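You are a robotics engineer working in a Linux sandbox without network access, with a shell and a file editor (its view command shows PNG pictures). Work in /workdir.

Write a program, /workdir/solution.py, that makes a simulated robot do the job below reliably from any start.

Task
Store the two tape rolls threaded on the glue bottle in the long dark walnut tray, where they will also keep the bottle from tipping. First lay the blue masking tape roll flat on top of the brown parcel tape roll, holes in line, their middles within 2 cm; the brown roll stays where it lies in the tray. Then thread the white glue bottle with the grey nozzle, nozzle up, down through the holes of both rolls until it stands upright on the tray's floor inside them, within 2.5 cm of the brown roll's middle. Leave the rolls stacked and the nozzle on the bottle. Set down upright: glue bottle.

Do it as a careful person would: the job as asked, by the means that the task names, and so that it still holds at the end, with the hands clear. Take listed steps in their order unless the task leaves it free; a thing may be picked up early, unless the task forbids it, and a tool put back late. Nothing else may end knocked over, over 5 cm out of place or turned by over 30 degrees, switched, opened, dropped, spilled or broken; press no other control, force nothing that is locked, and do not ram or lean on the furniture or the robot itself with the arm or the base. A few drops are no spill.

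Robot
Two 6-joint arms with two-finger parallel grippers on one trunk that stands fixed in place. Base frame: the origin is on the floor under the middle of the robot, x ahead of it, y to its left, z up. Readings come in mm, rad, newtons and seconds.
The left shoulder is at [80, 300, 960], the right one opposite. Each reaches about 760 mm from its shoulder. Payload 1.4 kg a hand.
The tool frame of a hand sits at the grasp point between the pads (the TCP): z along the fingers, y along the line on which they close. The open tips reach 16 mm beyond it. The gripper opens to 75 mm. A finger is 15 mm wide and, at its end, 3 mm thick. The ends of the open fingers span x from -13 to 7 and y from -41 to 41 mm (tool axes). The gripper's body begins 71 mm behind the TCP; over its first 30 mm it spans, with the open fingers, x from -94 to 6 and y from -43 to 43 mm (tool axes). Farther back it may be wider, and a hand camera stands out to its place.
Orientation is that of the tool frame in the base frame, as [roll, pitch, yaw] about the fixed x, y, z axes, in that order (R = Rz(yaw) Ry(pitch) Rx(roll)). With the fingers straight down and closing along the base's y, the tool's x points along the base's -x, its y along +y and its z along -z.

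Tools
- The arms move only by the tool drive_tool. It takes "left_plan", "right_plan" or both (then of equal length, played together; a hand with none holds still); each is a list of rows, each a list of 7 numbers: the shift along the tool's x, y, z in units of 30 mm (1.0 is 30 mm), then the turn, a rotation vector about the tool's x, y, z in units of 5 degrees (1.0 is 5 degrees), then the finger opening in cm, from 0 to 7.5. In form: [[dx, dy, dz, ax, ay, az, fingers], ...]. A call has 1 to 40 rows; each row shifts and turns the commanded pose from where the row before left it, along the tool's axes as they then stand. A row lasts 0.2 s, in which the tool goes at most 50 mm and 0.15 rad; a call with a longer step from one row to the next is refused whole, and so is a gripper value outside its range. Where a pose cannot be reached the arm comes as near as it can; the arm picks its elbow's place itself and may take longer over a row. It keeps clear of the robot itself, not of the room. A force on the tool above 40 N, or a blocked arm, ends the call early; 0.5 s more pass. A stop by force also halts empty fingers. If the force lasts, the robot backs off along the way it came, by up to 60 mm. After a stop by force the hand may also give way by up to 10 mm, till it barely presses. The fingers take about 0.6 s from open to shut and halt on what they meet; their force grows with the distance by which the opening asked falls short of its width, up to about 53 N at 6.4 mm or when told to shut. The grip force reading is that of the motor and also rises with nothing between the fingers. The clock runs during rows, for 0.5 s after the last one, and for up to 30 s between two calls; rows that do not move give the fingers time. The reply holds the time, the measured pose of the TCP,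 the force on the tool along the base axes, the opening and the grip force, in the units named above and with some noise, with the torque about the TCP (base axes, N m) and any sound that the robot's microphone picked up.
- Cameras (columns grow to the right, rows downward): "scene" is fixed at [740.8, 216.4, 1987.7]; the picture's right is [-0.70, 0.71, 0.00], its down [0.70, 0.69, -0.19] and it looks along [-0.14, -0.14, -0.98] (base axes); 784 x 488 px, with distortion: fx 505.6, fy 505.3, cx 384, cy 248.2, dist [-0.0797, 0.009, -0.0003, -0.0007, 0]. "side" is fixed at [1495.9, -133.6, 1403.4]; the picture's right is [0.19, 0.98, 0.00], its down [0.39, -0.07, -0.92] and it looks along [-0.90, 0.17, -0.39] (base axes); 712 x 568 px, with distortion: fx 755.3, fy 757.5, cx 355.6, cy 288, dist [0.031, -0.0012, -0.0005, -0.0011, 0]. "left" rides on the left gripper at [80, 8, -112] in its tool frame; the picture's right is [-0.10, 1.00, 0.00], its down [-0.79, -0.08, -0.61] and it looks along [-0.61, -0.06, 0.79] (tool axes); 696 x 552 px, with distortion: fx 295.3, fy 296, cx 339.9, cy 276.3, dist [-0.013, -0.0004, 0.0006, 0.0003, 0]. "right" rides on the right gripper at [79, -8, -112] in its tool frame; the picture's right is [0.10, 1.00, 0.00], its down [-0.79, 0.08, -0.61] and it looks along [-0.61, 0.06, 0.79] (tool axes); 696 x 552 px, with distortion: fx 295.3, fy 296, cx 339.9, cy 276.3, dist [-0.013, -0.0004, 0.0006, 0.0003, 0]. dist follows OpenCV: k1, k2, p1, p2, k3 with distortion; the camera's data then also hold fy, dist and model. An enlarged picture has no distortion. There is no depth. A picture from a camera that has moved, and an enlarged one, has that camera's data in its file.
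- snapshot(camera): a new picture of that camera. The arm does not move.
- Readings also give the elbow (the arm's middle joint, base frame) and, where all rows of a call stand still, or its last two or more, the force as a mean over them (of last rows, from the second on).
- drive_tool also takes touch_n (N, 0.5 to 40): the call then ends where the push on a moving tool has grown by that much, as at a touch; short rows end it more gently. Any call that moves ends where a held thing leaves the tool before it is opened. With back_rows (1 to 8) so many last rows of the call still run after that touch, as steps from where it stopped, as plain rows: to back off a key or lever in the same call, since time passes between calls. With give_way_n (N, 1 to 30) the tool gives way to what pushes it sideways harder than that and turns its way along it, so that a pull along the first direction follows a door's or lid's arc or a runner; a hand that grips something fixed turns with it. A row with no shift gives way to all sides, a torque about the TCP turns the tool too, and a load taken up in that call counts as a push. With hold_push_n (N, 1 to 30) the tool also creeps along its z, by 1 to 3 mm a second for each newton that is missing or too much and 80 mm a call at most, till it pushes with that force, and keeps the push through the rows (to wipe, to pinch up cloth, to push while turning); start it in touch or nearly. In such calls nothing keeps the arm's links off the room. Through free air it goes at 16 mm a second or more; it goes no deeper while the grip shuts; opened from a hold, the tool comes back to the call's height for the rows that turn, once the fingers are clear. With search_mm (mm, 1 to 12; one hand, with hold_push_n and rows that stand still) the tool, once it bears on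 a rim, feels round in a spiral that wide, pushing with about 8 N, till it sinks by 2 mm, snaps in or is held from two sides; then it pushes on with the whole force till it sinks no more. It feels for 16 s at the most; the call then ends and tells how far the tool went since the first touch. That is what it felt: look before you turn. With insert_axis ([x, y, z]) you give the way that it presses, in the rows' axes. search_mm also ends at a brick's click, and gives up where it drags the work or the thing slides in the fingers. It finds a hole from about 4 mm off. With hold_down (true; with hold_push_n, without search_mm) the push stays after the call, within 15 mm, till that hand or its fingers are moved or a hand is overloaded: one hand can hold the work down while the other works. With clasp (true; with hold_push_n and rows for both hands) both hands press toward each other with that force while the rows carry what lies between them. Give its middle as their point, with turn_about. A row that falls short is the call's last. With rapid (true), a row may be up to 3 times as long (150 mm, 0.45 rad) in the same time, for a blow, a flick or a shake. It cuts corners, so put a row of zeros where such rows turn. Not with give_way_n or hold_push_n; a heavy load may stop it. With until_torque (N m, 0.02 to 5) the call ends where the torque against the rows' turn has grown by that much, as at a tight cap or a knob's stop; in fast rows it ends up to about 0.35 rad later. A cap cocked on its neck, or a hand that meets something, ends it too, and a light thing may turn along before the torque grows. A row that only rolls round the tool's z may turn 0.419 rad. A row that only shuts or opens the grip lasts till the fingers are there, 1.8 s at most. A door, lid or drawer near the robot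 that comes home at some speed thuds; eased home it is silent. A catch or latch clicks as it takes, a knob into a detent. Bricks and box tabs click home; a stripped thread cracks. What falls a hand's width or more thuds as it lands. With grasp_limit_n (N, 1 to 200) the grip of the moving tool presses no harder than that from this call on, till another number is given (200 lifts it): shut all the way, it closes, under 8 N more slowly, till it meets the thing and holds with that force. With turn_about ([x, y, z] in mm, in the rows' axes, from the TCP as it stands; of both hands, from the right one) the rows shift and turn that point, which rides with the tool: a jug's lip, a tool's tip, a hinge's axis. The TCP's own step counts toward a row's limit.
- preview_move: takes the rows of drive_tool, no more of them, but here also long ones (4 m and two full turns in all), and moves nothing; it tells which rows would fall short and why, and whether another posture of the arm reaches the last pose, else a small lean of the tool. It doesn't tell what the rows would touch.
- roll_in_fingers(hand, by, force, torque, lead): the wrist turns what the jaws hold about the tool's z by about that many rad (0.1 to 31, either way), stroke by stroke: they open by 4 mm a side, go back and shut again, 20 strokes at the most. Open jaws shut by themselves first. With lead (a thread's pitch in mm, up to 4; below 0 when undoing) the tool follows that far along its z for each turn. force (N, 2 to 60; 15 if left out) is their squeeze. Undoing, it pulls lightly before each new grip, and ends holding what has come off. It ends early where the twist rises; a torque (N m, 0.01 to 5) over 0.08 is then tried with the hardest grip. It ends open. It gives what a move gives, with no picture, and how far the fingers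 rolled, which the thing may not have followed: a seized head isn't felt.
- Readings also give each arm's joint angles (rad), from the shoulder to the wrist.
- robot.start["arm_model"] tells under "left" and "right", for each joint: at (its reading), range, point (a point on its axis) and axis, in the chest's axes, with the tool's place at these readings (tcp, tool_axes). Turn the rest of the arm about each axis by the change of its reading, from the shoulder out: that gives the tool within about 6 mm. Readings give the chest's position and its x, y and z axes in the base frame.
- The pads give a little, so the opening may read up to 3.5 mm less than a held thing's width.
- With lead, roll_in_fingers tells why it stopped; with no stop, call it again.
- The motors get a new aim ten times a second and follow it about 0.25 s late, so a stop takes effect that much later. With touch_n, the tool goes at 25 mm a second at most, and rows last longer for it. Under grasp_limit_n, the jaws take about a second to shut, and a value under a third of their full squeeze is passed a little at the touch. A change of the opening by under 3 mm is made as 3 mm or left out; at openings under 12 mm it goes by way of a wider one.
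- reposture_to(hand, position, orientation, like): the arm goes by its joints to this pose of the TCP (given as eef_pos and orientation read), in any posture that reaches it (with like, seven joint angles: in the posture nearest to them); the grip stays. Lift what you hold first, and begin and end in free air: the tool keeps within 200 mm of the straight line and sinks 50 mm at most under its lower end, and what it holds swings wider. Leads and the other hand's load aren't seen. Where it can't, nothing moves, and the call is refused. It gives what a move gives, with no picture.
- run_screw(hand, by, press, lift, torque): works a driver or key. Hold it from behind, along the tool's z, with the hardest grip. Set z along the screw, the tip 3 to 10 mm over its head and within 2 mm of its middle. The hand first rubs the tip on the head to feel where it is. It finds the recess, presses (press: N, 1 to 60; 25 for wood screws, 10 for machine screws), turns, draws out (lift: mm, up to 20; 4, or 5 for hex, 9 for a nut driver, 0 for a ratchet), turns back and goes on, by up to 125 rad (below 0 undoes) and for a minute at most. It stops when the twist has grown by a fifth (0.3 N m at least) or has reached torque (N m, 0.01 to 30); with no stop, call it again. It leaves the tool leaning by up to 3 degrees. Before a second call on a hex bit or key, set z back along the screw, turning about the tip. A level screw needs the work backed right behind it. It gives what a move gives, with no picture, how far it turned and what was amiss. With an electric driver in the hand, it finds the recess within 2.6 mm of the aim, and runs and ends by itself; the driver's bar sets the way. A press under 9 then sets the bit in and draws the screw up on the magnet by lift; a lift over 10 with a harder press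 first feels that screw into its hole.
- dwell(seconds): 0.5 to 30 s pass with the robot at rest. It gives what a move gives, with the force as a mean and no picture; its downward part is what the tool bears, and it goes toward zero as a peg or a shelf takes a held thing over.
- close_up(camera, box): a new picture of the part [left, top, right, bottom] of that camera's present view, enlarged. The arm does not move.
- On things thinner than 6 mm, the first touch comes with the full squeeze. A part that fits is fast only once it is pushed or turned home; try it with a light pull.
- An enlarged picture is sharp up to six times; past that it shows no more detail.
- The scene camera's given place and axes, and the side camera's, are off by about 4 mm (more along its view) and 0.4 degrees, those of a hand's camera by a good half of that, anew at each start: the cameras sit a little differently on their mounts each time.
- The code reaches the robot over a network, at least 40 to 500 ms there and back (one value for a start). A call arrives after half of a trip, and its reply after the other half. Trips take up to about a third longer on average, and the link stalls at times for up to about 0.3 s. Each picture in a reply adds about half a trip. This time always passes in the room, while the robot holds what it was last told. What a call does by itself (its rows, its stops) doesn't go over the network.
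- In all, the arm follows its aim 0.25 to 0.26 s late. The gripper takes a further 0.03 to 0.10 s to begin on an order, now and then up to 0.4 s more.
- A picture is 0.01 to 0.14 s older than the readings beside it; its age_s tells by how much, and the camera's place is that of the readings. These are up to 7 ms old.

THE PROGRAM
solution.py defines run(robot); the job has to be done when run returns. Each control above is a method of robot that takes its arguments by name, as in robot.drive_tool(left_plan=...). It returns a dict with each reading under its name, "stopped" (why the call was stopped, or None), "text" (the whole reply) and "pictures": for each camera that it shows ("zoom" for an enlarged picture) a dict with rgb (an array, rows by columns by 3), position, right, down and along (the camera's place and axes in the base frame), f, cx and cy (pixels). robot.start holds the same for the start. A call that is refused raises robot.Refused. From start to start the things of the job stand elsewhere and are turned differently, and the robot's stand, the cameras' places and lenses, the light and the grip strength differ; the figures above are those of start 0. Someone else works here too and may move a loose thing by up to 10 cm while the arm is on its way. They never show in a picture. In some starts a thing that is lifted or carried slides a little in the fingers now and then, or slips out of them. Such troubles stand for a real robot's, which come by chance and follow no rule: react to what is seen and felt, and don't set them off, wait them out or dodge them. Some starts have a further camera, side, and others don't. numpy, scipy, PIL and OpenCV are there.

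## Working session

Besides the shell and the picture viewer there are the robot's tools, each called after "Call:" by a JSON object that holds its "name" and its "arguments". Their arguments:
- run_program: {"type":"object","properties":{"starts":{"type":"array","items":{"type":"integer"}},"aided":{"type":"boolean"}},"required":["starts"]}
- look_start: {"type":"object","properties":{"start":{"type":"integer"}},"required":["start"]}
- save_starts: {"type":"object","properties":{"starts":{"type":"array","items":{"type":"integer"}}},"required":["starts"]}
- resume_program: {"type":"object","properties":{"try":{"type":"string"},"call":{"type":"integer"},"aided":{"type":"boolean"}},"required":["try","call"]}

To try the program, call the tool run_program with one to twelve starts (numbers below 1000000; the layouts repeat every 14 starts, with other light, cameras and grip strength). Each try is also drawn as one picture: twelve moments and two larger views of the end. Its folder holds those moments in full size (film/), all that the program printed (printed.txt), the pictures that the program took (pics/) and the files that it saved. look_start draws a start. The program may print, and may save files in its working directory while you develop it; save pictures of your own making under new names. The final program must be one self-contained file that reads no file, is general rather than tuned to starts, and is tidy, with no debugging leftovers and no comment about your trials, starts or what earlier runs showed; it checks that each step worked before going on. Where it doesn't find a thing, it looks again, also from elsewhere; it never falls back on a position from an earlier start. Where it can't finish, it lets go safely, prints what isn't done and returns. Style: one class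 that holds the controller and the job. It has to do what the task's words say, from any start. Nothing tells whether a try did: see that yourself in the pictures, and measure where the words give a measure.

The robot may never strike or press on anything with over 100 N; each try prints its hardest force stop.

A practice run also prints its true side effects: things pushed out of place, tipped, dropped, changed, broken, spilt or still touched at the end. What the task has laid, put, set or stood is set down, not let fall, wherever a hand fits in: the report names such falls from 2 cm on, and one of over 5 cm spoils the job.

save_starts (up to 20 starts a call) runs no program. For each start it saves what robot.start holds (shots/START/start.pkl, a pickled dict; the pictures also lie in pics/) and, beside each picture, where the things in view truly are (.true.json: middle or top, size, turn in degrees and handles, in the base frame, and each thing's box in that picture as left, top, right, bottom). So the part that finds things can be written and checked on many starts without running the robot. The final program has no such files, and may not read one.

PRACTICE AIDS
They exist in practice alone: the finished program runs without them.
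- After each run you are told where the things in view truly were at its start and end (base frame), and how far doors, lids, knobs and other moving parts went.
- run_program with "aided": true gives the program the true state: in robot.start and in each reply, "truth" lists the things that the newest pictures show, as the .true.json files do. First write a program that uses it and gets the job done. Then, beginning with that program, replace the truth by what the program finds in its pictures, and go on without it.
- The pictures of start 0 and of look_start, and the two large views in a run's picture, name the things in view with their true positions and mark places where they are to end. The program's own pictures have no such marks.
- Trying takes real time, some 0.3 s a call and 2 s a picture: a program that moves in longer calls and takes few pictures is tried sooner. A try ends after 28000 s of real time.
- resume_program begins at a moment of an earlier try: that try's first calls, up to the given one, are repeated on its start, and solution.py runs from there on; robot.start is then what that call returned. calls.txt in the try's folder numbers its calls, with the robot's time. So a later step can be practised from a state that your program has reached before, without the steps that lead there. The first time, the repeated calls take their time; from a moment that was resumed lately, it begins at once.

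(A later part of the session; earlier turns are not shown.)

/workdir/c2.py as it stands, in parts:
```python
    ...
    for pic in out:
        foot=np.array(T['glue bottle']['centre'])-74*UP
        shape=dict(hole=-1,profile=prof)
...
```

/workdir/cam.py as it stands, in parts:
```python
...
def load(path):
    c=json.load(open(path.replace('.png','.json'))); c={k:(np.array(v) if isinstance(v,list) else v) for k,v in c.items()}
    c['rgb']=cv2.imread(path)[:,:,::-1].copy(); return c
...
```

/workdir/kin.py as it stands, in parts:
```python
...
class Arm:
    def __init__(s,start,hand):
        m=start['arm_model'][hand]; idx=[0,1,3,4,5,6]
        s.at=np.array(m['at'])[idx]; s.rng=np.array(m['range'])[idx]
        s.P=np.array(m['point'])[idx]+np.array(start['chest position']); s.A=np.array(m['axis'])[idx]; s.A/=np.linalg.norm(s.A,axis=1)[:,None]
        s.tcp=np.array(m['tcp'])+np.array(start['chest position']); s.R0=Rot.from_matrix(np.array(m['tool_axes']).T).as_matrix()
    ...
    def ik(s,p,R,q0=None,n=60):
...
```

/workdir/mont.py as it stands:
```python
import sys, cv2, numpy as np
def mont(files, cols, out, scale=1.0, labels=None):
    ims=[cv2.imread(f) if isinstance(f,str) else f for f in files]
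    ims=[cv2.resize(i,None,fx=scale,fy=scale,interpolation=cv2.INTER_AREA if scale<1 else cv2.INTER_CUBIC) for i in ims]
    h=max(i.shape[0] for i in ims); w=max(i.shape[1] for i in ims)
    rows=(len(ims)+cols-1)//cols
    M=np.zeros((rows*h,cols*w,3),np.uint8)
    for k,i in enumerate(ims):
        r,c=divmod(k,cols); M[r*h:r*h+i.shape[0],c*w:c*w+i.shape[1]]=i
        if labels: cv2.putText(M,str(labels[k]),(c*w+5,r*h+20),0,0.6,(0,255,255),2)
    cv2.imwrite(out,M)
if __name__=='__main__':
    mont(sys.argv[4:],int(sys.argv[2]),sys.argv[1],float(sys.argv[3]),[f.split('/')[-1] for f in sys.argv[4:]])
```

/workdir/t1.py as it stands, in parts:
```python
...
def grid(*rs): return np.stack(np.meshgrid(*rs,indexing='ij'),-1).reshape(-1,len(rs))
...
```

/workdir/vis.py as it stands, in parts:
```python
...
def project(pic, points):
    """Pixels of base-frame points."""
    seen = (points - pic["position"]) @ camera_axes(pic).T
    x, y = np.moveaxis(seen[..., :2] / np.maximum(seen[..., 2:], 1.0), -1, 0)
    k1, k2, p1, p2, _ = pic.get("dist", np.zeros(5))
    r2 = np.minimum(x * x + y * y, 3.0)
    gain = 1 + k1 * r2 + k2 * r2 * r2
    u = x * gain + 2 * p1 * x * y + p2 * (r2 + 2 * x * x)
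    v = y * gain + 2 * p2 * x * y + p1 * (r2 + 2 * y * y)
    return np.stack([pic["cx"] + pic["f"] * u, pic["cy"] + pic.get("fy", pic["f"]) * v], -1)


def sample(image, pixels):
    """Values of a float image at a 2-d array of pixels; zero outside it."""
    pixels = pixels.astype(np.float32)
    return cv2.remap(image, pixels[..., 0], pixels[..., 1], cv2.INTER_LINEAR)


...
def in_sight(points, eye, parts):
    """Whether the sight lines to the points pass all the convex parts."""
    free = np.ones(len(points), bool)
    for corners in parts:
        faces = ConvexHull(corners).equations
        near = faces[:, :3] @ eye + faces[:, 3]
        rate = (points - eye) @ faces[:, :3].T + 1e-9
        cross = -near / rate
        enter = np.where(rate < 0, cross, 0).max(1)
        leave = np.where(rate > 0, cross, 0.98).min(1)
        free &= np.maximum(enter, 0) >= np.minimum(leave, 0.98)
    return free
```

View /workdir/view/a.png

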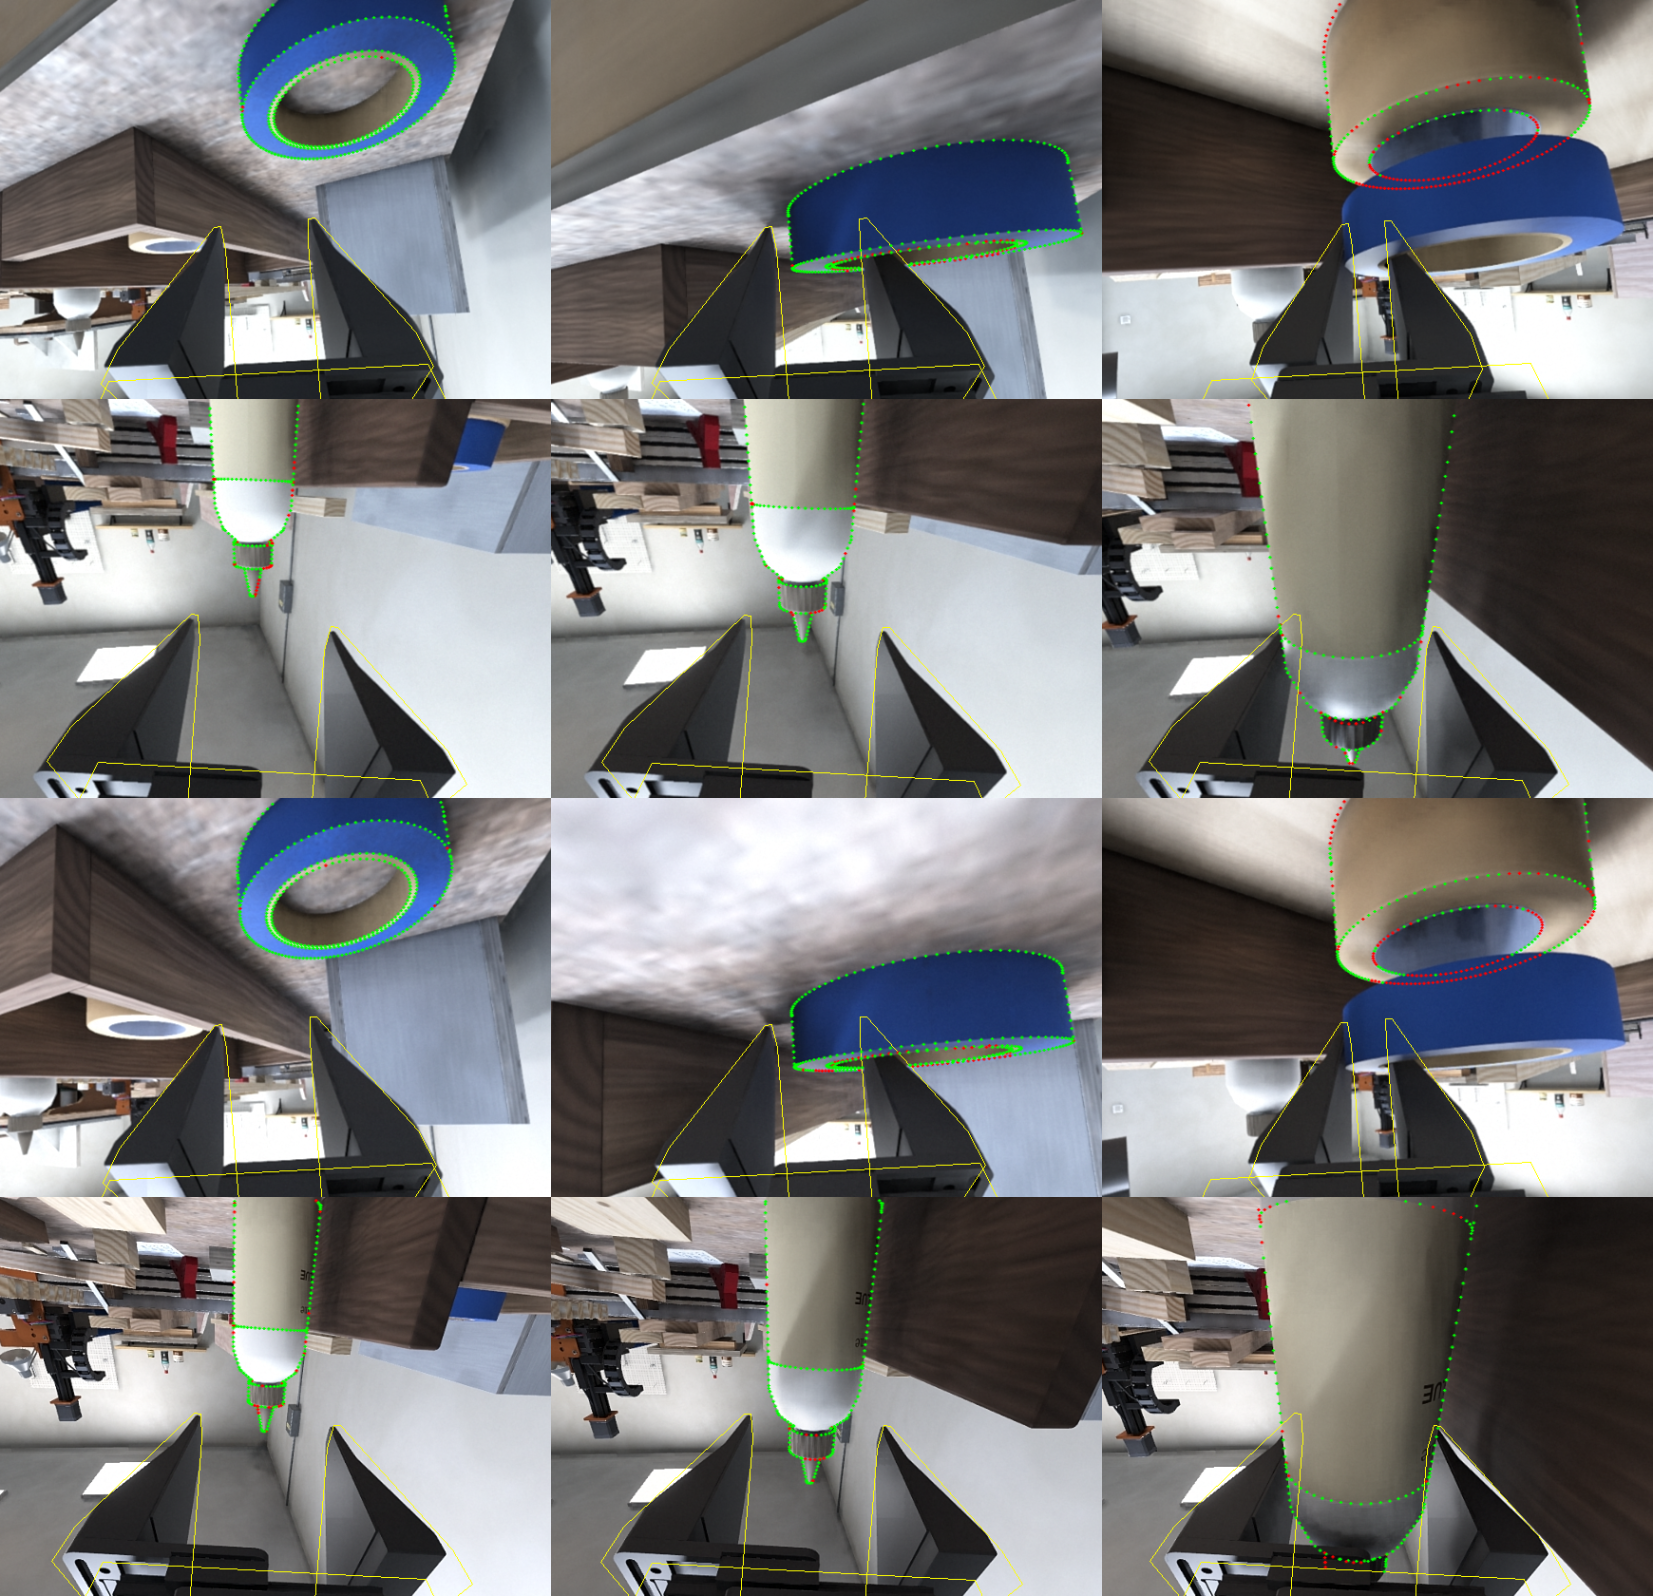

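```bash
cd /workdir && cat > r1.py <<'E'
from t1 import *
ims=[]
for s in (0,2,7,9,12,16):
    S=pickle.load(open(f'shots/{s}/start.pkl','rb')); pic=S['pictures']['scene']
    G=grid(np.arange(1050,330,-1.6),np.arange(460,-420,-1.6),[860.]).reshape(450,-1,3)
    ims.append(sample(pic['rgb'],project(pic,G))[:,:,::-1].copy())
mont(ims,3,'view/a.png',1,labels=(0,2,7,9,12,16))
E
python3 r1.py; python3 -c "
import pickle,numpy as np
S=pickle.load(open('/workdir/shots/0/start.pkl','rb'))
for k,v in S['arm_model']['right'].items(): print(k,np.round(np.array(v),3).tolist())
print([k for k in S])
print({k:(v if k!='rgb' else v.shape) for k,v in S['pictures']['right'].items()})
"
```

```text
at [-0.005, 0.468, 0.0, 1.629, 1.056, 1.562, -0.005]
range [[-2.583, 3.019], [-1.536, 2.059], [0.0, 0.0], [0.035, 3.054], [-1.536, 1.536], [0.035, 3.107], [-2.059, 2.059]]
point [[60.0, -300.0, -40.9], [80.0, -300.1, 0.0], [80.0, -300.1, 0.0], [199.2, -300.6, 235.6], [441.1, -301.8, 164.2], [479.7, -302.0, 89.8], [439.8, -301.5, 54.9]]
axis [[0.0, 0.0, 1.0], [0.005, 1.0, 0.0], [0.0, 0.0, 0.0], [0.005, 1.0, 0.0], [0.005, 1.0, 0.0], [-1.0, 0.005, 0.012], [-0.012, 0.009, -1.0]]Traceback (most recent call last):
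    return bound(*args, **kwds)
numpy._core._exceptions._UFuncOutputCastingError: Cannot cast ufunc 'multiply' output from dtype('float64') to dtype('bool') with casting rule 'same_kind'

During handling of the above exception, another exception occurred:

Traceback (most recent call last):
  File "<string>", line 4, in <module>
    for k,v in S['arm_model']['right'].items(): print(k,np.round(np.array(v),3).tolist())
                                                        ~~~~~~~~^^^^^^^^^^^^^^^
numpy._core._exceptions._UFuncOutputCastingError: Cannot cast ufunc 'multiply' output from dtype('float64') to dtype('bool') with casting rule 'same_kind'
```

View /workdir/view/a.png

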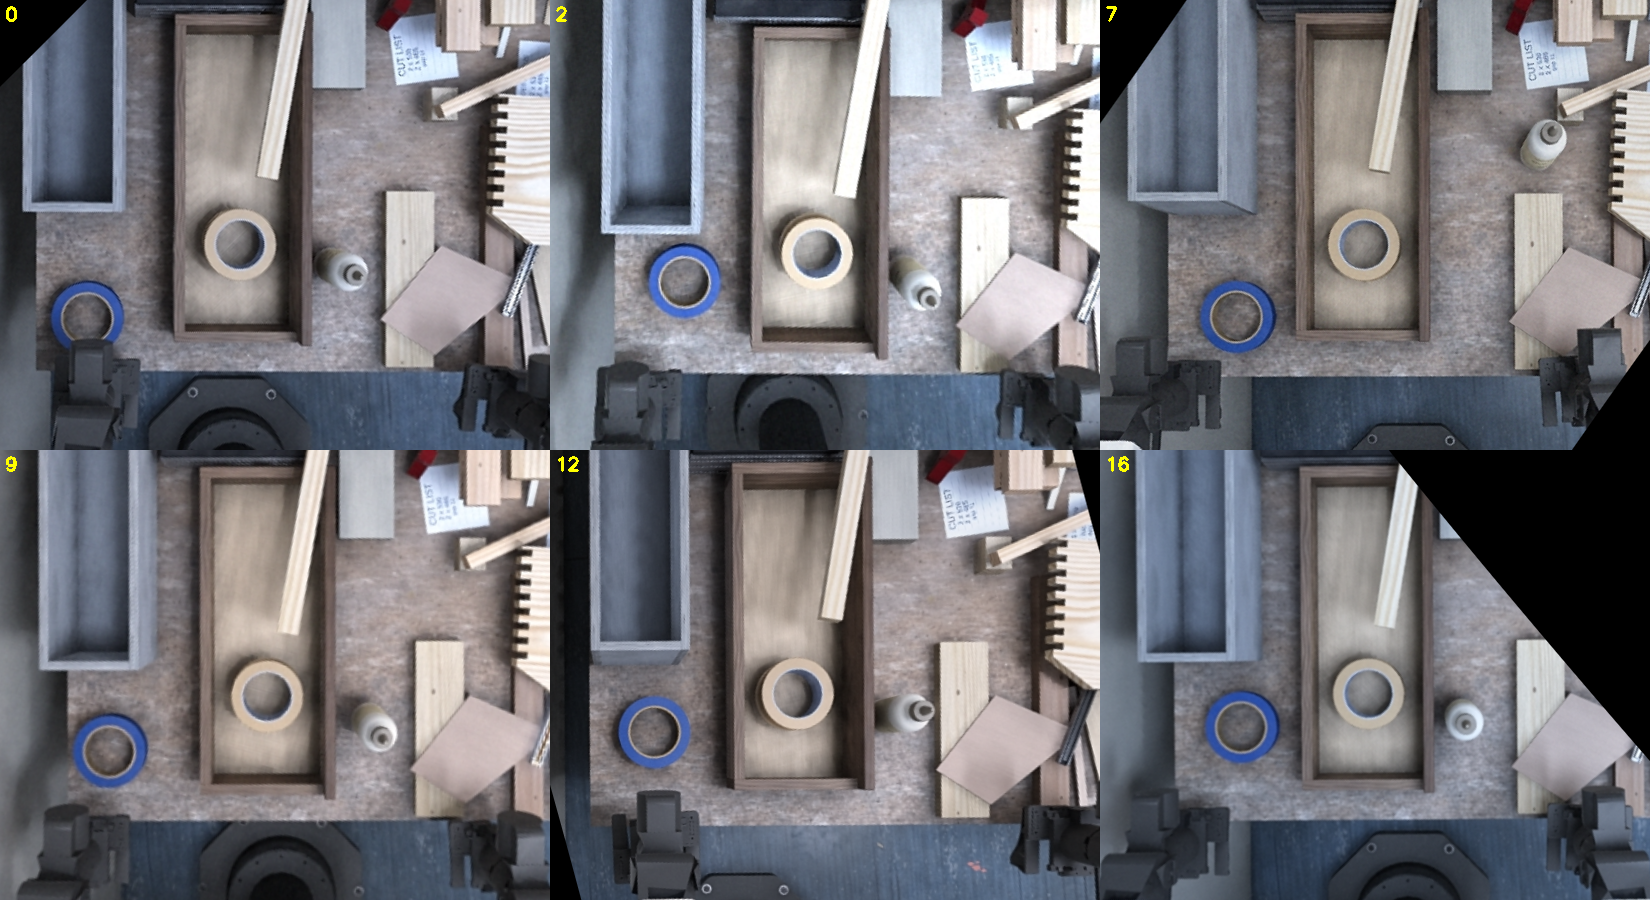

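```bash
cd /workdir && cat > core.py <<'E'
import itertools

import cv2
import numpy as np
from scipy.spatial import ConvexHull
from scipy.spatial.transform import Rotation

UP = np.array([0.0, 0.0, 1.0])
BENCH = 860.0
FLOOR = BENCH + 6.0

# Round things as profiles from the foot up: (radius, height, whether a line shows there).
BLUE = dict(name="blue roll", hole=38.0, radius=56.0, height=25.0, weight=1.0,
            profile=[(56, 0, 1), (56, 25, 1), (41, 25, 1), (38, 25, 1)])
BROWN = dict(name="brown roll", hole=37.0, radius=55.0, height=48.0,
             profile=[(54.3, 0, 1), (54.3, 48, 1), (37.5, 48, 1)])
BOTTLE = dict(name="glue bottle", hole=-1.0, radius=27.0, height=176.0, weight=2.8, profile=[
    (23.5, 0.3, 1), (27, 3.5, 0), (27, 25.7, 1), (27, 95.3, 1), (27, 111, 0), (22, 125.5, 0), (12.5, 133.5, 0),
    (12.5, 135, 0), (14.5, 135, 1), (14.5, 151, 1), (6.8, 151.8, 1), (6.5, 156, 0), (2.1, 176, 1)])
# The tray's walls as spans in x, y and z from the middle of its underside; the last one is the tall one.
TRAY = dict(name="tray", walls=[
    ((-240, 240), (85, 100), (0, 67)), ((-240, -225), (-85, 85), (0, 67)),
    ((225, 240), (-85, 85), (0, 67)), ((-245, 245), (-100, -85), (0, 97))])


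# ---------------------------------------------------------------- geometry

def unit(v):
    return v / np.linalg.norm(v, axis=-1, keepdims=True)


def turn(rotvec):
    return Rotation.from_rotvec(rotvec).as_matrix()


def pose(position, rotation=np.eye(3)):
    result = np.eye(4)
    result[:3, :3], result[:3, 3] = rotation, position
    return result


def placed(frame, points):
    return points @ frame[:3, :3].T + frame[:3, 3]


def nudged(frame, twist):
    """A pose shifted, and turned about its own origin, in base axes."""
    return pose(frame[:3, 3] + twist[:3], turn(twist[3:]) @ frame[:3, :3])


def difference(a, b):
    """The twist that nudges pose b to pose a."""
    return np.r_[a[:3, 3] - b[:3, 3], Rotation.from_matrix(a[:3, :3] @ b[:3, :3].T).as_rotvec()]


def grid(*axes):
    return np.array(list(itertools.product(*axes)), float)


def spread_of(shift, rise, lean, yaw=0.01):
    """Covariance of a twist from its deviations in mm and degrees."""
    return np.diag(np.r_[shift, shift, rise, np.radians([lean, lean, yaw])] ** 2)


def hand_parts(opening, lens):
    """Corners of the convex parts of a hand in its tool frame; lens is the pose of its camera there."""
    plate = np.array([(7, 0, 16), (-8, 0, 16), (-62, 0, -38), (-92, 0, -48), (-92, 0, -71), (10, 0, -71),
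                      (7, 3.5, 16), (-8, 3.5, 16), (10, 22, -60), (10, 22, -71), (-92, 12, -52), (-92, 12, -71)])
    ring = 30 * np.c_[np.cos(np.arange(8) * np.pi / 4), np.sin(np.arange(8) * np.pi / 4)]
    camera = placed(lens, grid((-12, 12), (-12, 12), (-26, -2)))
    return [(plate + [0, opening / 2, 0]) * [1, -1, 1],
            plate + [0, opening / 2, 0],
            grid((-94, 6), (-46, 46), (-90, -68)),
            np.array([(x - 44, y, z) for x, y in ring for z in (-197, -90)]),
            np.array([(x, y, z - 167) for y, z in ring for x in (-140, -70)]),
            grid((-15, 80), camera[:, 1].mean() + np.array([-6, 6]), (-128, -116)),
            camera]


def in_sight(points, eye, parts):
    """Whether the sight lines to the points pass all the convex parts."""
    free = np.ones(len(points), bool)
    for corners in parts:
        faces = ConvexHull(corners).equations
        near = faces[:, :3] @ eye + faces[:, 3]
        rate = (points - eye) @ faces[:, :3].T + 1e-9
        enter = np.where(rate < 0, -near / rate, 0).max(1)
        leave = np.where(rate > 0, -near / rate, 1).min(1)
        free &= np.maximum(enter, 0) >= np.minimum(leave, 1 - 1.5 / np.linalg.norm(points - eye, axis=1))
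    return free


def round_outline(shape, eye, spacing):
    r, z, marked = np.array(shape["profile"], float).T
    far, bearing = np.hypot(eye[0], eye[1]), np.arctan2(eye[1], eye[0])
    dr, dz = np.diff(r), np.diff(z)
    points, tangents = [], []
    for i in range(len(r)):
        a = np.linspace(0, 2 * np.pi, max(8, int(2 * np.pi * r[i] / spacing)), endpoint=False)
        if not marked[i]:
            faces = [dz[k] * (far * np.cos(a - bearing) - r[i]) > dr[k] * (eye[2] - z[i]) for k in (i - 1, i)]
            a = a[faces[0] != faces[1]]
        points.append(np.c_[r[i] * np.cos(a), r[i] * np.sin(a), z[i] + 0 * a])
        tangents.append(np.c_[-np.sin(a), np.cos(a), 0 * a])
    for i in np.flatnonzero(dz > 1.5):
        grazing = (r[i] + dr[i] / dz[i] * (eye[2] - z[i])) / max(far, 1e-6)
        if abs(grazing) < 1:
            count = int(np.ceil(np.hypot(dr[i], dz[i] * far / np.linalg.norm(eye)) / spacing))
            share = (np.arange(count)[:, None] + 0.5) / count
            for a in bearing + np.arccos(grazing) * np.array([-1, 1]):
                out = np.array([np.cos(a), np.sin(a), 0])
                along = dr[i] * out + dz[i] * UP
                points.append(r[i] * out + z[i] * UP + share * along)
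                tangents.append(np.tile(unit(along), (count, 1)))
    points, tangents = np.vstack(points), np.vstack(tangents)
    free = ~hidden_by(shape, points, eye)
    return points[free], tangents[free]


def hidden_by(shape, points, eye):
    """Whether a round thing hides the points from the eye, all in its own frame."""
    r, z, _ = np.array(shape["profile"], float).T
    way = points[:, None] + unit(eye - points)[:, None] * np.geomspace(2, 170, 40)[:, None]
    radius = np.hypot(way[..., 0], way[..., 1])
    wall = np.interp(way[..., 2], z + 1e-3 * np.arange(len(z)), r, left=0, right=0)
    return ((radius < wall - 0.4) & (radius > shape["hole"] + 0.6)).any(1)


def tray_outline(shape, eye, spacing):
    walls = [grid(*spans) for spans in shape["walls"]]
    points, tangents = [], []
    for spans in shape["walls"]:
        axis = int(np.ptp(spans[1]) > np.ptp(spans[0]))
        axes = list(spans[:2]) + [spans[2][1:]]
        axes[axis] = np.arange(spans[axis][0] + 10, spans[axis][1] - 10, 3 * spacing)
        points.append(grid(*axes))
        tangents.append(np.tile(np.eye(3)[axis], (len(points[-1]), 1)))
    points, tangents = np.vstack(points), np.vstack(tangents)
    free = in_sight(points, eye, walls)
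    return points[free], tangents[free]


# ---------------------------------------------------------------- pictures

def camera_pose(pic):
    return pose(pic["position"], np.array([pic["right"], pic["down"], pic["along"]]).T)


def project(pic, points):
    """Pixels of base-frame points."""
    seen = placed(np.linalg.inv(pic["pose"]), points)
    x, y = np.moveaxis(seen[..., :2] / np.maximum(seen[..., 2:], 1.0), -1, 0)
    k1, k2, p1, p2, _ = pic.get("dist", np.zeros(5))
    r2 = np.minimum(x * x + y * y, 3.0)
    gain = 1 + k1 * r2 + k2 * r2 * r2
    u = x * gain + 2 * p1 * x * y + p2 * (r2 + 2 * x * x)
    v = y * gain + 2 * p2 * x * y + p1 * (r2 + 2 * y * y)
    return np.stack([pic["cx"] + pic["f"] * u, pic["cy"] + pic.get("fy", pic["f"]) * v], -1)


def sample(image, pixels):
    """Values of a float image at a 2-d array of pixels; zero outside it."""
    pixels = pixels.astype(np.float32)
    return cv2.remap(image, pixels[..., 0], pixels[..., 1], cv2.INTER_LINEAR)


def prepared(pic, correction=np.eye(4)):
    """A picture with its camera's pose and its edges: squared gradient and direction as a double angle."""
    image = cv2.GaussianBlur(np.log(pic["rgb"].astype(np.float32) + 20), (0, 0), 0.8)
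    gx, gy = cv2.Scharr(image, -1, 1, 0) / 32, cv2.Scharr(image, -1, 0, 1) / 32
    edges = np.dstack([(gx * gx - gy * gy).sum(2), 2 * (gx * gy).sum(2)])
    directions = edges / ((gx * gx + gy * gy).sum(2) + 0.03 ** 2)[..., None]
    return dict(pic, pose=correction @ camera_pose(pic), edges=edges, parts=[], things=[],
                sharp=cv2.GaussianBlur(directions, (0, 0), 0.8), soft=cv2.GaussianBlur(directions, (0, 0), 2.0))


def visible_lines(pic, shape, frame, spacing=3.0):
    """Points and tangents, in a thing's frame, of the lines that it shows in a picture; and their share of all."""
    eye = pic["pose"][:3, 3]
    outline = round_outline if "profile" in shape else tray_outline
    points, tangents = outline(shape, placed(np.linalg.inv(frame), eye), spacing)
    world = placed(frame, points)
    pixels = project(pic, world)
    free = ((pixels > 3) & (pixels < np.array(pic["rgb"].shape[1::-1]) - 4)).all(1)
    free &= in_sight(world, eye, pic["parts"])
    for other, where in pic["things"]:
        if other is not shape:
            inverse = np.linalg.inv(where)
            free &= ~hidden_by(other, placed(inverse, world), placed(inverse, eye))
    return points[free], tangents[free], free.mean()


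def edge_normals(pic, points, tangents):
    """Pixels of lines, their normals there, and these as double angles."""
    pixels = project(pic, points)
    v, u = np.moveaxis(unit(project(pic, points + 0.3 * tangents) - pixels + 1e-9), -1, 0)
    return pixels, np.stack([u, -v], -1), np.stack([u * u - v * v, -2 * u * v], -1)


def agreement(pic, field, frame, points, tangents, twists):
    """How well a thing's lines run along the picture's edges after each of many twists."""
    rotation, scores = frame[:3, :3], []
    wanted = edge_normals(pic, placed(frame, points), tangents @ rotation.T)[2]
    for part in np.array_split(twists, len(twists) // 2000 + 1):
        moved = points @ (turn(part[:, 3:]) @ rotation).transpose(0, 2, 1) + (frame[:3, 3] + part[:, :3])[:, None]
        scores.append((sample(pic[field], project(pic, moved)) * wanted).sum(-1).mean(-1))
    return np.concatenate(scores)


def refine(pic, shape, guess, spread, twist):
    """Draws a thing's lines onto the picture's edges. Returns score, twist from the guess and its information."""
    prior = np.linalg.inv(spread)
    for reach in (6, 4, 4, 3, 2, 2):
        frame = nudged(guess, twist)
        points, tangents, share = visible_lines(pic, shape, frame)
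        if len(points) < 30 or share < 0.2:
            return 0.0, twist, np.zeros((6, 6))
        pixels, normal, wanted = edge_normals(pic, placed(frame, points), tangents @ frame[:3, :3].T)
        offsets = np.arange(-reach, reach + 0.01, 0.25)
        across = sample(pic["edges"], pixels[:, None] + offsets[:, None] * normal[:, None])
        strength = np.sqrt(np.maximum((across * wanted[:, None]).sum(-1), 0))
        peaks = (strength >= np.roll(strength, 1, 1)) & (strength > np.roll(strength, -1, 1))
        peaks[:, [0, -1]] = False
        merit = peaks * strength / (strength + 0.06) * np.exp(-(offsets / reach) ** 2)
        weight, gap = merit.max(1), offsets[merit.argmax(1)]
        slope = 1e4 * np.stack([((project(pic, placed(nudged(frame, step), points)) - pixels) * normal).sum(1)
                                for step in 1e-4 * np.eye(6)], 1)
        change = np.zeros(6)
        for _ in range(5):
            trust = 0.25 * weight / (1 + ((gap - slope @ change) / (0.3 * reach)) ** 2) ** 2
            information = slope.T @ (slope * trust[:, None])
            change = np.linalg.solve(information + prior, slope.T @ (trust * gap) - prior @ twist)
        twist = twist + change
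    return agreement(pic, "sharp", guess, points, tangents, twist[None])[0], twist, information


def locate(pic, shape, guess, spread):
    """Finds a thing near a guessed pose. Returns score, twist from the guess and its information."""
    points, tangents, _ = visible_lines(pic, shape, guess, 5.0)
    if len(points) < 15:
        return 0.0, np.zeros(6), np.zeros((6, 6))
    draws = np.random.default_rng(0).normal(size=(6000, 6)) * np.linspace(0, 1.6, 6000)[:, None] ** 0.5
    twists = draws @ np.linalg.cholesky(spread).T
    scores = agreement(pic, "soft", guess, points, tangents, twists)
    fits = [refine(pic, shape, guess, spread, twists[i]) for i in np.argsort(-scores)[[0, 1, 3, 7]]]
    return max(fits, key=lambda fit: fit[0] - 0.002 * fit[1] @ np.linalg.solve(spread, fit[1]))
E
cat > e1.py <<'E'
from core import *
import pickle,time
from kin import Arm
np.set_printoptions(precision=1,suppress=True,linewidth=200)
def fk(A,q):
    p,R,pts,axs=A.fk(q,True); return pose(p,R),np.vstack([np.cross(axs,p-pts).T,axs.T])
def truthpose(l,name):
    T=l['truth']; c=np.array(T[name]['centre'])
    if name=='glue bottle':
        a=unit(np.array(T['glue nozzle cap']['centre'])-c); return c,a
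    return c,UP
SQ=np.radians([.6,.6,.6,2.5,2.5,2.5]); 
for r in (0,8,2,11):
  log,_=pickle.load(open(f'runs/005_start{r}/log.pkl','rb')); S=pickle.load(open(f'shots/{r}/start.pkl','rb'))
  for hand,ks,shape,name,hh in (('left',range(3,12),BLUE,'masking tape',12),('right',range(13,28),BOTTLE,'glue bottle',74)):
    A=Arm(S,hand); x=np.zeros(9); C=np.diag(np.r_[SQ,3,3,2]**2); held=None; qp=None
    for k in ks:
        l=log[k]; read=pose(*l['pose']); q=A.ik(*l['pose'],l['q'])[0]
        if qp is not None: C+=np.diag(np.r_[(SQ*.08)**2+(0.03*(q-qp))**2*[.1,.1,.1,1,1,1],.1,.1,.1])
        qp=q
        T,J=fk(A,q+x[:6]); T[:3,3]+=x[6:]
        lens=np.linalg.inv(read)@camera_pose(l['cam'])
        pic=prepared(l['cam'],T@np.linalg.inv(read)); pic['parts']=[placed(T,c) for c in hand_parts(l['gap'],lens)[:5]]
        c,a=truthpose(l,name); t0=time.time()
        if l['tag'] in ('hover','hover2','hover3','at','up','away','open'):
            guess=pose(c-hh*UP); d=guess[:3,3]-T[:3,3]
            G=np.c_[J,np.eye(6)[:,:3]]; G[:3]+=np.cross(G[3:].T,d).T; G=-G
            sp=G@C@G.T; sc,tw,inf=locate(pic,shape,guess,sp)
            x=x+C@G.T@np.linalg.solve(sp,tw); C=np.linalg.inv(np.linalg.inv(C)+G.T@inf@G)
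            T2,_=fk(A,q+x[:6]); T2[:3,3]+=x[6:]; e=difference(T2,read)
            print(r,k,'%-6s sc %.2f'%(l['tag'],sc),'innov',difference(T2,T)[:3],np.degrees(difference(T2,T)[3:]),'err',e[:3],np.degrees(e[3:]),'dq',np.degrees(x[:6]),x[6:])
            inh=np.linalg.inv(T2)@guess
        else:
            guess=T@inh; sc,tw,inf=locate(pic,shape,guess,spread_of(4,4,4)); O=nudged(guess,tw); inh=np.linalg.inv(T)@O
            print(r,k,'%-6s sc %.2f'%(l['tag'],sc),'   slide',tw[:3],np.degrees(tw[3:5]),'pred-true',placed(O,hh*UP)-c,np.degrees(O[:3,2]-a)[:2] if hand=='right' else (np.degrees(np.arccos(O[2,2])).round(1),l['truth'][name]['tilt']))
E
time python3 e1.py > e1.txt; head -48 e1.txt
```

```text
0 3 hover  sc 0.93 innov [ 3.  -2.1 -4.5] [ 1.5  0.8 -1.6] err [ 3.  -2.1 -4.5] [ 1.5  0.8 -1.6] dq [ 0.4  0.6 -0.3  1.   0.2 -2. ] [ 4.8 -1.   0.4]
0 4 hover2 sc 0.91 innov [-0.3  2.5  0.5] [ 0.1  0.1 -1.4] err [ 2.3  0.3 -4.3] [ 1.6  0.8 -3.1] dq [-0.   0.4 -0.4  1.7 -1.1 -3.5] [5.9 0.5 0.4]
0 5 at     sc 0.85 innov [ 0.2  0.1 -0.3] [-0.1  0.   0. ] err [ 2.4  0.4 -4.7] [ 1.6  0.9 -3. ] dq [-0.1  0.5 -0.5  1.8 -1.1 -3.4] [ 5.9  0.6 -0.1]
0 6 shut   sc 0.85    slide [ 1.9 -0.9  1.5] [ 1.1 -0.6] pred-true [-0.7  0.5 -1. ] (np.float64(0.2), 0)
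0 7 lift   sc 0.84    slide [-0.3  0.7 -0.2] [-0.1  0. ] pred-true [0.2 0.9 1.2] (np.float64(1.8), 2)
0 8 over   sc 0.83    slide [ 2.2 -2.7 -0.9] [-4.  -3.1] pred-true [-1.8 -1.   1.3] (np.float64(8.7), 8)
0 9 over2  sc 0.89    slide [-0.1 -0.2  0.2] [-0.1 -0.1] pred-true [-1.4 -0.2  1.5] (np.float64(6.2), 5)
0 10 down   sc 0.89    slide [ 0.4  0.2 -0.1] [0.1 0.1] pred-true [-1.1 -0.5  0. ] (np.float64(7.1), 6)
0 11 open   sc 0.86 innov [ 1.  -0.4 -1.1] [0.2 0.2 0.5] err [ 3.3  1.5 -6.7] [ 2.   0.2 -2.5] dq [-0.1  0.5 -0.4  1.8 -0.6 -3.2] [ 6.6 -0.9  0.2]
0 13 hover  sc 0.29 innov [ 2.3  9.6 20.5] [ 3.6 -3.4  1.3] err [ 2.3  9.6 20.5] [ 3.6 -3.4  1.3] dq [ 0.2 -0.4 -0.3 -3.6 -1.3  1.1] [-0.7  0.3  0.4]
0 14 hover2 sc 0.25 innov [ 0.6 -2.3  0.9] [-0.  -0.   0.6] err [ 3.1  7.3 22.1] [ 3.4 -3.6  1.9] dq [-0.2 -0.6 -0.3 -3.5 -2.3  1. ] [-0.9 -0.9  0.5]
0 15 hover3 sc 0.03 innov [-0.2 -0.3 -0.2] [-0.   0.1  0.1] err [ 3.1  6.6 22.9] [ 3.2 -3.6  2. ] dq [-0.2 -0.6 -0.3 -3.4 -2.4  1. ] [-1.1 -1.1  0.6]
0 16 at     sc -0.01 innov [ 0.1 -0.1 -1.2] [-0.1  0.1 -0.1] err [ 3.5  6.6 21.6] [ 3.1 -3.5  2. ] dq [-0.2 -0.5 -0.3 -3.5 -2.3  0.9] [-0.9 -1.   0.5]
0 17 shut   sc 0.42    slide [ 2.9  0.3 -1.1] [-3.   3.7] pred-true [ 7.5  1.1 -1.4] [4.6 1. ]
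0 18 lift0  sc 0.42    slide [ 1.4 -0.3  0.6] [-0.2 -0.5] pred-true [ 8.2  0.7 -0.1] [3.7 0.7]
0 19 lift   sc 0.49    slide [ 1.1 -0.1  0.9] [-0.  -0.3] pred-true [10.7 -1.4 -1.1] [3.1 0.3]
0 20 over   sc 0.59    slide [ 4.4 -2.   3.6] [-1.3 -1.8] pred-true [15.6 -3.8  2.5] [1.4 2.7]
0 21 over2  sc 0.78    slide [3.9 1.9 0.2] [ 1.2 -0.9] pred-true [18.7 -2.1  8.2] [-0.2  1. ]
0 22 in     sc 0.73    slide [-0.7  1.6 -0.3] [ 0.1 -0.2] pred-true [17.9  1.2  7.8] [-0.3  0.8]
0 23 in2    sc 0.57    slide [ 0.5 -1.1  0. ] [-0.2  0.1] pred-true [19.   1.1  8. ] [0.  1.4]
0 24 down   sc 0.52    slide [-2.1 -1.1  0.7] [-0.6  1.1] pred-true [19.4  0.6  6.4] [-0.4  1.2]
0 25 open   sc 0.27 innov [-4.7  7.5 13.5] [ 1.1 -1.3  1.4] err [-3.7 13.6 36.7] [ 4.6 -4.3  3.4] dq [ 0.3 -0.9 -1.  -4.1 -3.2  1.1] [-1.6 -2.4  0.3]
0 26 up     sc 0.10 innov [-0.2 -0.  -1.9] [-0.1  0.3  0. ] err [-6.2 11.9 34.9] [ 4.4 -4.   3.5] dq [ 0.3 -0.9 -0.9 -3.8 -3.2  1.1] [-1.6 -2.5  0.3]
0 27 away   sc 0.47 innov [ -0.4  -1.6 -18.2] [-1.6  2.  -0.6] err [-6.  10.  14.6] [ 3.1 -1.8  2.8] dq [ 0.4 -0.5  0.2 -2.8 -2.5  1.2] [-0.9 -2.1  0.1]
8 3 hover  sc 0.92 innov [ 0.3 -2.7 -8.2] [ 0.6  1.8 -0.9] err [ 0.3 -2.7 -8.2] [ 0.6  1.8 -0.9] dq [ 0.3  0.7 -0.1  1.4  0.  -0.9] [ 4.6 -0.7  0.1]
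8 4 hover2 sc 0.90 innov [-0.4  1.7  0.5] [ 0.1  0.1 -0.9] err [-0.7 -1.  -8. ] [ 0.8  1.9 -1.8] dq [ 0.   0.5 -0.1  2.  -0.7 -1.8] [5.6 0.1 0.3]
8 5 at     sc 0.84 innov [ 0.9 -0.2  1.1] [-0.1 -0.2  0. ] err [-0.1 -1.1 -7. ] [ 0.7  1.7 -1.8] dq [ 0.   0.5 -0.1  1.8 -0.8 -1.8] [5.8 0.1 0.4]
8 6 shut   sc 0.82    slide [-1.2 -0.8 -0.1] [0.2 0. ] pred-true [-0.2  0.5 -1.2] (np.float64(0.1), 0)
8 7 lift   sc 0.81    slide [ 0.5 -0.   0.2] [-0.1 -0.1] pred-true [1.7 0.4 1. ] (np.float64(1.4), 2)
8 8 over   sc 0.84    slide [-0.1  0.3 -0.2] [ 0.1 -0.1] pred-true [2.8 2.9 2. ] (np.float64(4.0), 4)
8 9 over2  sc 0.85    slide [-0.2  0.5 -0.7] [-0.1  0.1] pred-true [1.6 1.1 0.9] (np.float64(0.8), 0)
8 10 down   sc 0.86    slide [ 0.3 -0.4  1.1] [-0.1 -0.1] pred-true [1.7 1.9 0.2] (np.float64(1.6), 1)
8 11 open   sc 0.85 innov [-1.9 -1.5 -1.3] [ 0.3  0.2 -0.1] err [-1.8 -0.2 -9.2] [ 1.7  1.4 -1.8] dq [ 0.3  0.5 -0.1  2.1 -0.5 -1.8] [ 5.8 -0.1  0.5]
8 13 hover  sc 0.27 innov [ 3.8  3.6 17.4] [ 1.7 -3.3  0.3] err [ 3.8  3.6 17.4] [ 1.7 -3.3  0.3] dq [ 0.1 -0.3 -0.3 -3.1 -0.3  0.2] [-0.3  0.1  0.4]
8 14 hover2 sc 0.27 innov [-0.3 -2.1  1.5] [-0.1  0.   0.5] err [ 3.8  1.4 19.3] [ 1.5 -3.4  0.9] dq [-0.3 -0.6 -0.3 -2.8 -1.2  0. ] [-0.6 -1.   0.6]
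8 15 hover3 sc 0.13 innov [-0.4  0.5  3.1] [ 0.1  0.1 -0.1] err [ 3.5  1.5 23.2] [ 1.6 -3.3  0.7] dq [-0.2 -1.  -0.5 -2.2 -1.   0.2] [-0.5 -0.8  0.9]
8 16 at     sc 0.10 innov [ 0.1 -0.4  0.1] [-0.  -0.  -0.1] err [ 4.1  1.3 23.2] [ 1.5 -3.4  0.7] dq [-0.2 -1.  -0.5 -2.2 -1.   0.2] [-0.5 -0.9  0.9]
8 17 shut   sc 0.38    slide [ 5.1 -5.4  2.9] [-3.4  2.3] pred-true [ 8.3 -3.2  2.9] [2.9 2.4]
8 18 lift0  sc 0.43    slide [1.7 1.1 1.7] [-0.1 -0.1] pred-true [10.1 -2.   5.5] [1.9 2.7]
8 19 lift   sc 0.49    slide [1.9 0.8 1.6] [ 0.4 -0.5] pred-true [ 9.4 -2.2  7.1] [1.8 2.6]
8 20 over   sc 0.61    slide [1.5 2.3 1. ] [ 0.8 -0.7] pred-true [12.3 -3.6 11.9] [-0.1  1.7]
8 21 over2  sc 0.60    slide [2.3 2.  1.3] [ 1.  -0.9] pred-true [13.5 -2.  11.9] [-0.7  0.9]
8 22 in     sc 0.57    slide [ 0.5  0.  -2. ] [ 0.  -0.1] pred-true [13.8 -1.2 12.5] [-1.   1.2]
8 23 in2    sc 0.51    slide [-1.8 -1.   1.4] [-0.6  0.7] pred-true [14.3 -1.1 12.1] [-0.5  1. ]
8 24 down   sc 0.35    slide [-0.7 -0.2  0.1] [-0.1  0.5] pred-true [13.6  0.1 11.1] [-0.3  0.6]
8 25 open   sc 0.26 innov [-2.9  5.5  2. ] [ 0.6 -0.2  0.8] err [-0.1  6.5 27.7] [ 2.7 -3.1  1.5] dq [ 0.1 -1.  -0.6 -2.4 -1.5  0.6] [-0.7 -1.4  0.9]
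8 26 up     sc 0.02 innov [-0.1  0.1  0.1] [0. 0. 0.] err [-2.3  5.3 27.9] [ 2.6 -3.2  1.6] dq [ 0.1 -1.  -0.6 -2.4 -1.5  0.6] [-0.7 -1.4  0.9]
8 27 away   sc 0.00 innov [ 0.6 -1.3  8. ] [ 0.3 -1.4 -0.2] err [-2.2  3.3 33.9] [ 3.  -4.5  1.4] dq [ 0.4 -1.1 -1.  -3.3 -1.   0.1] [-0.4 -3.5  0.7]
real	0m14.872s
user	0m14.596s
sys	0m0.545s
```

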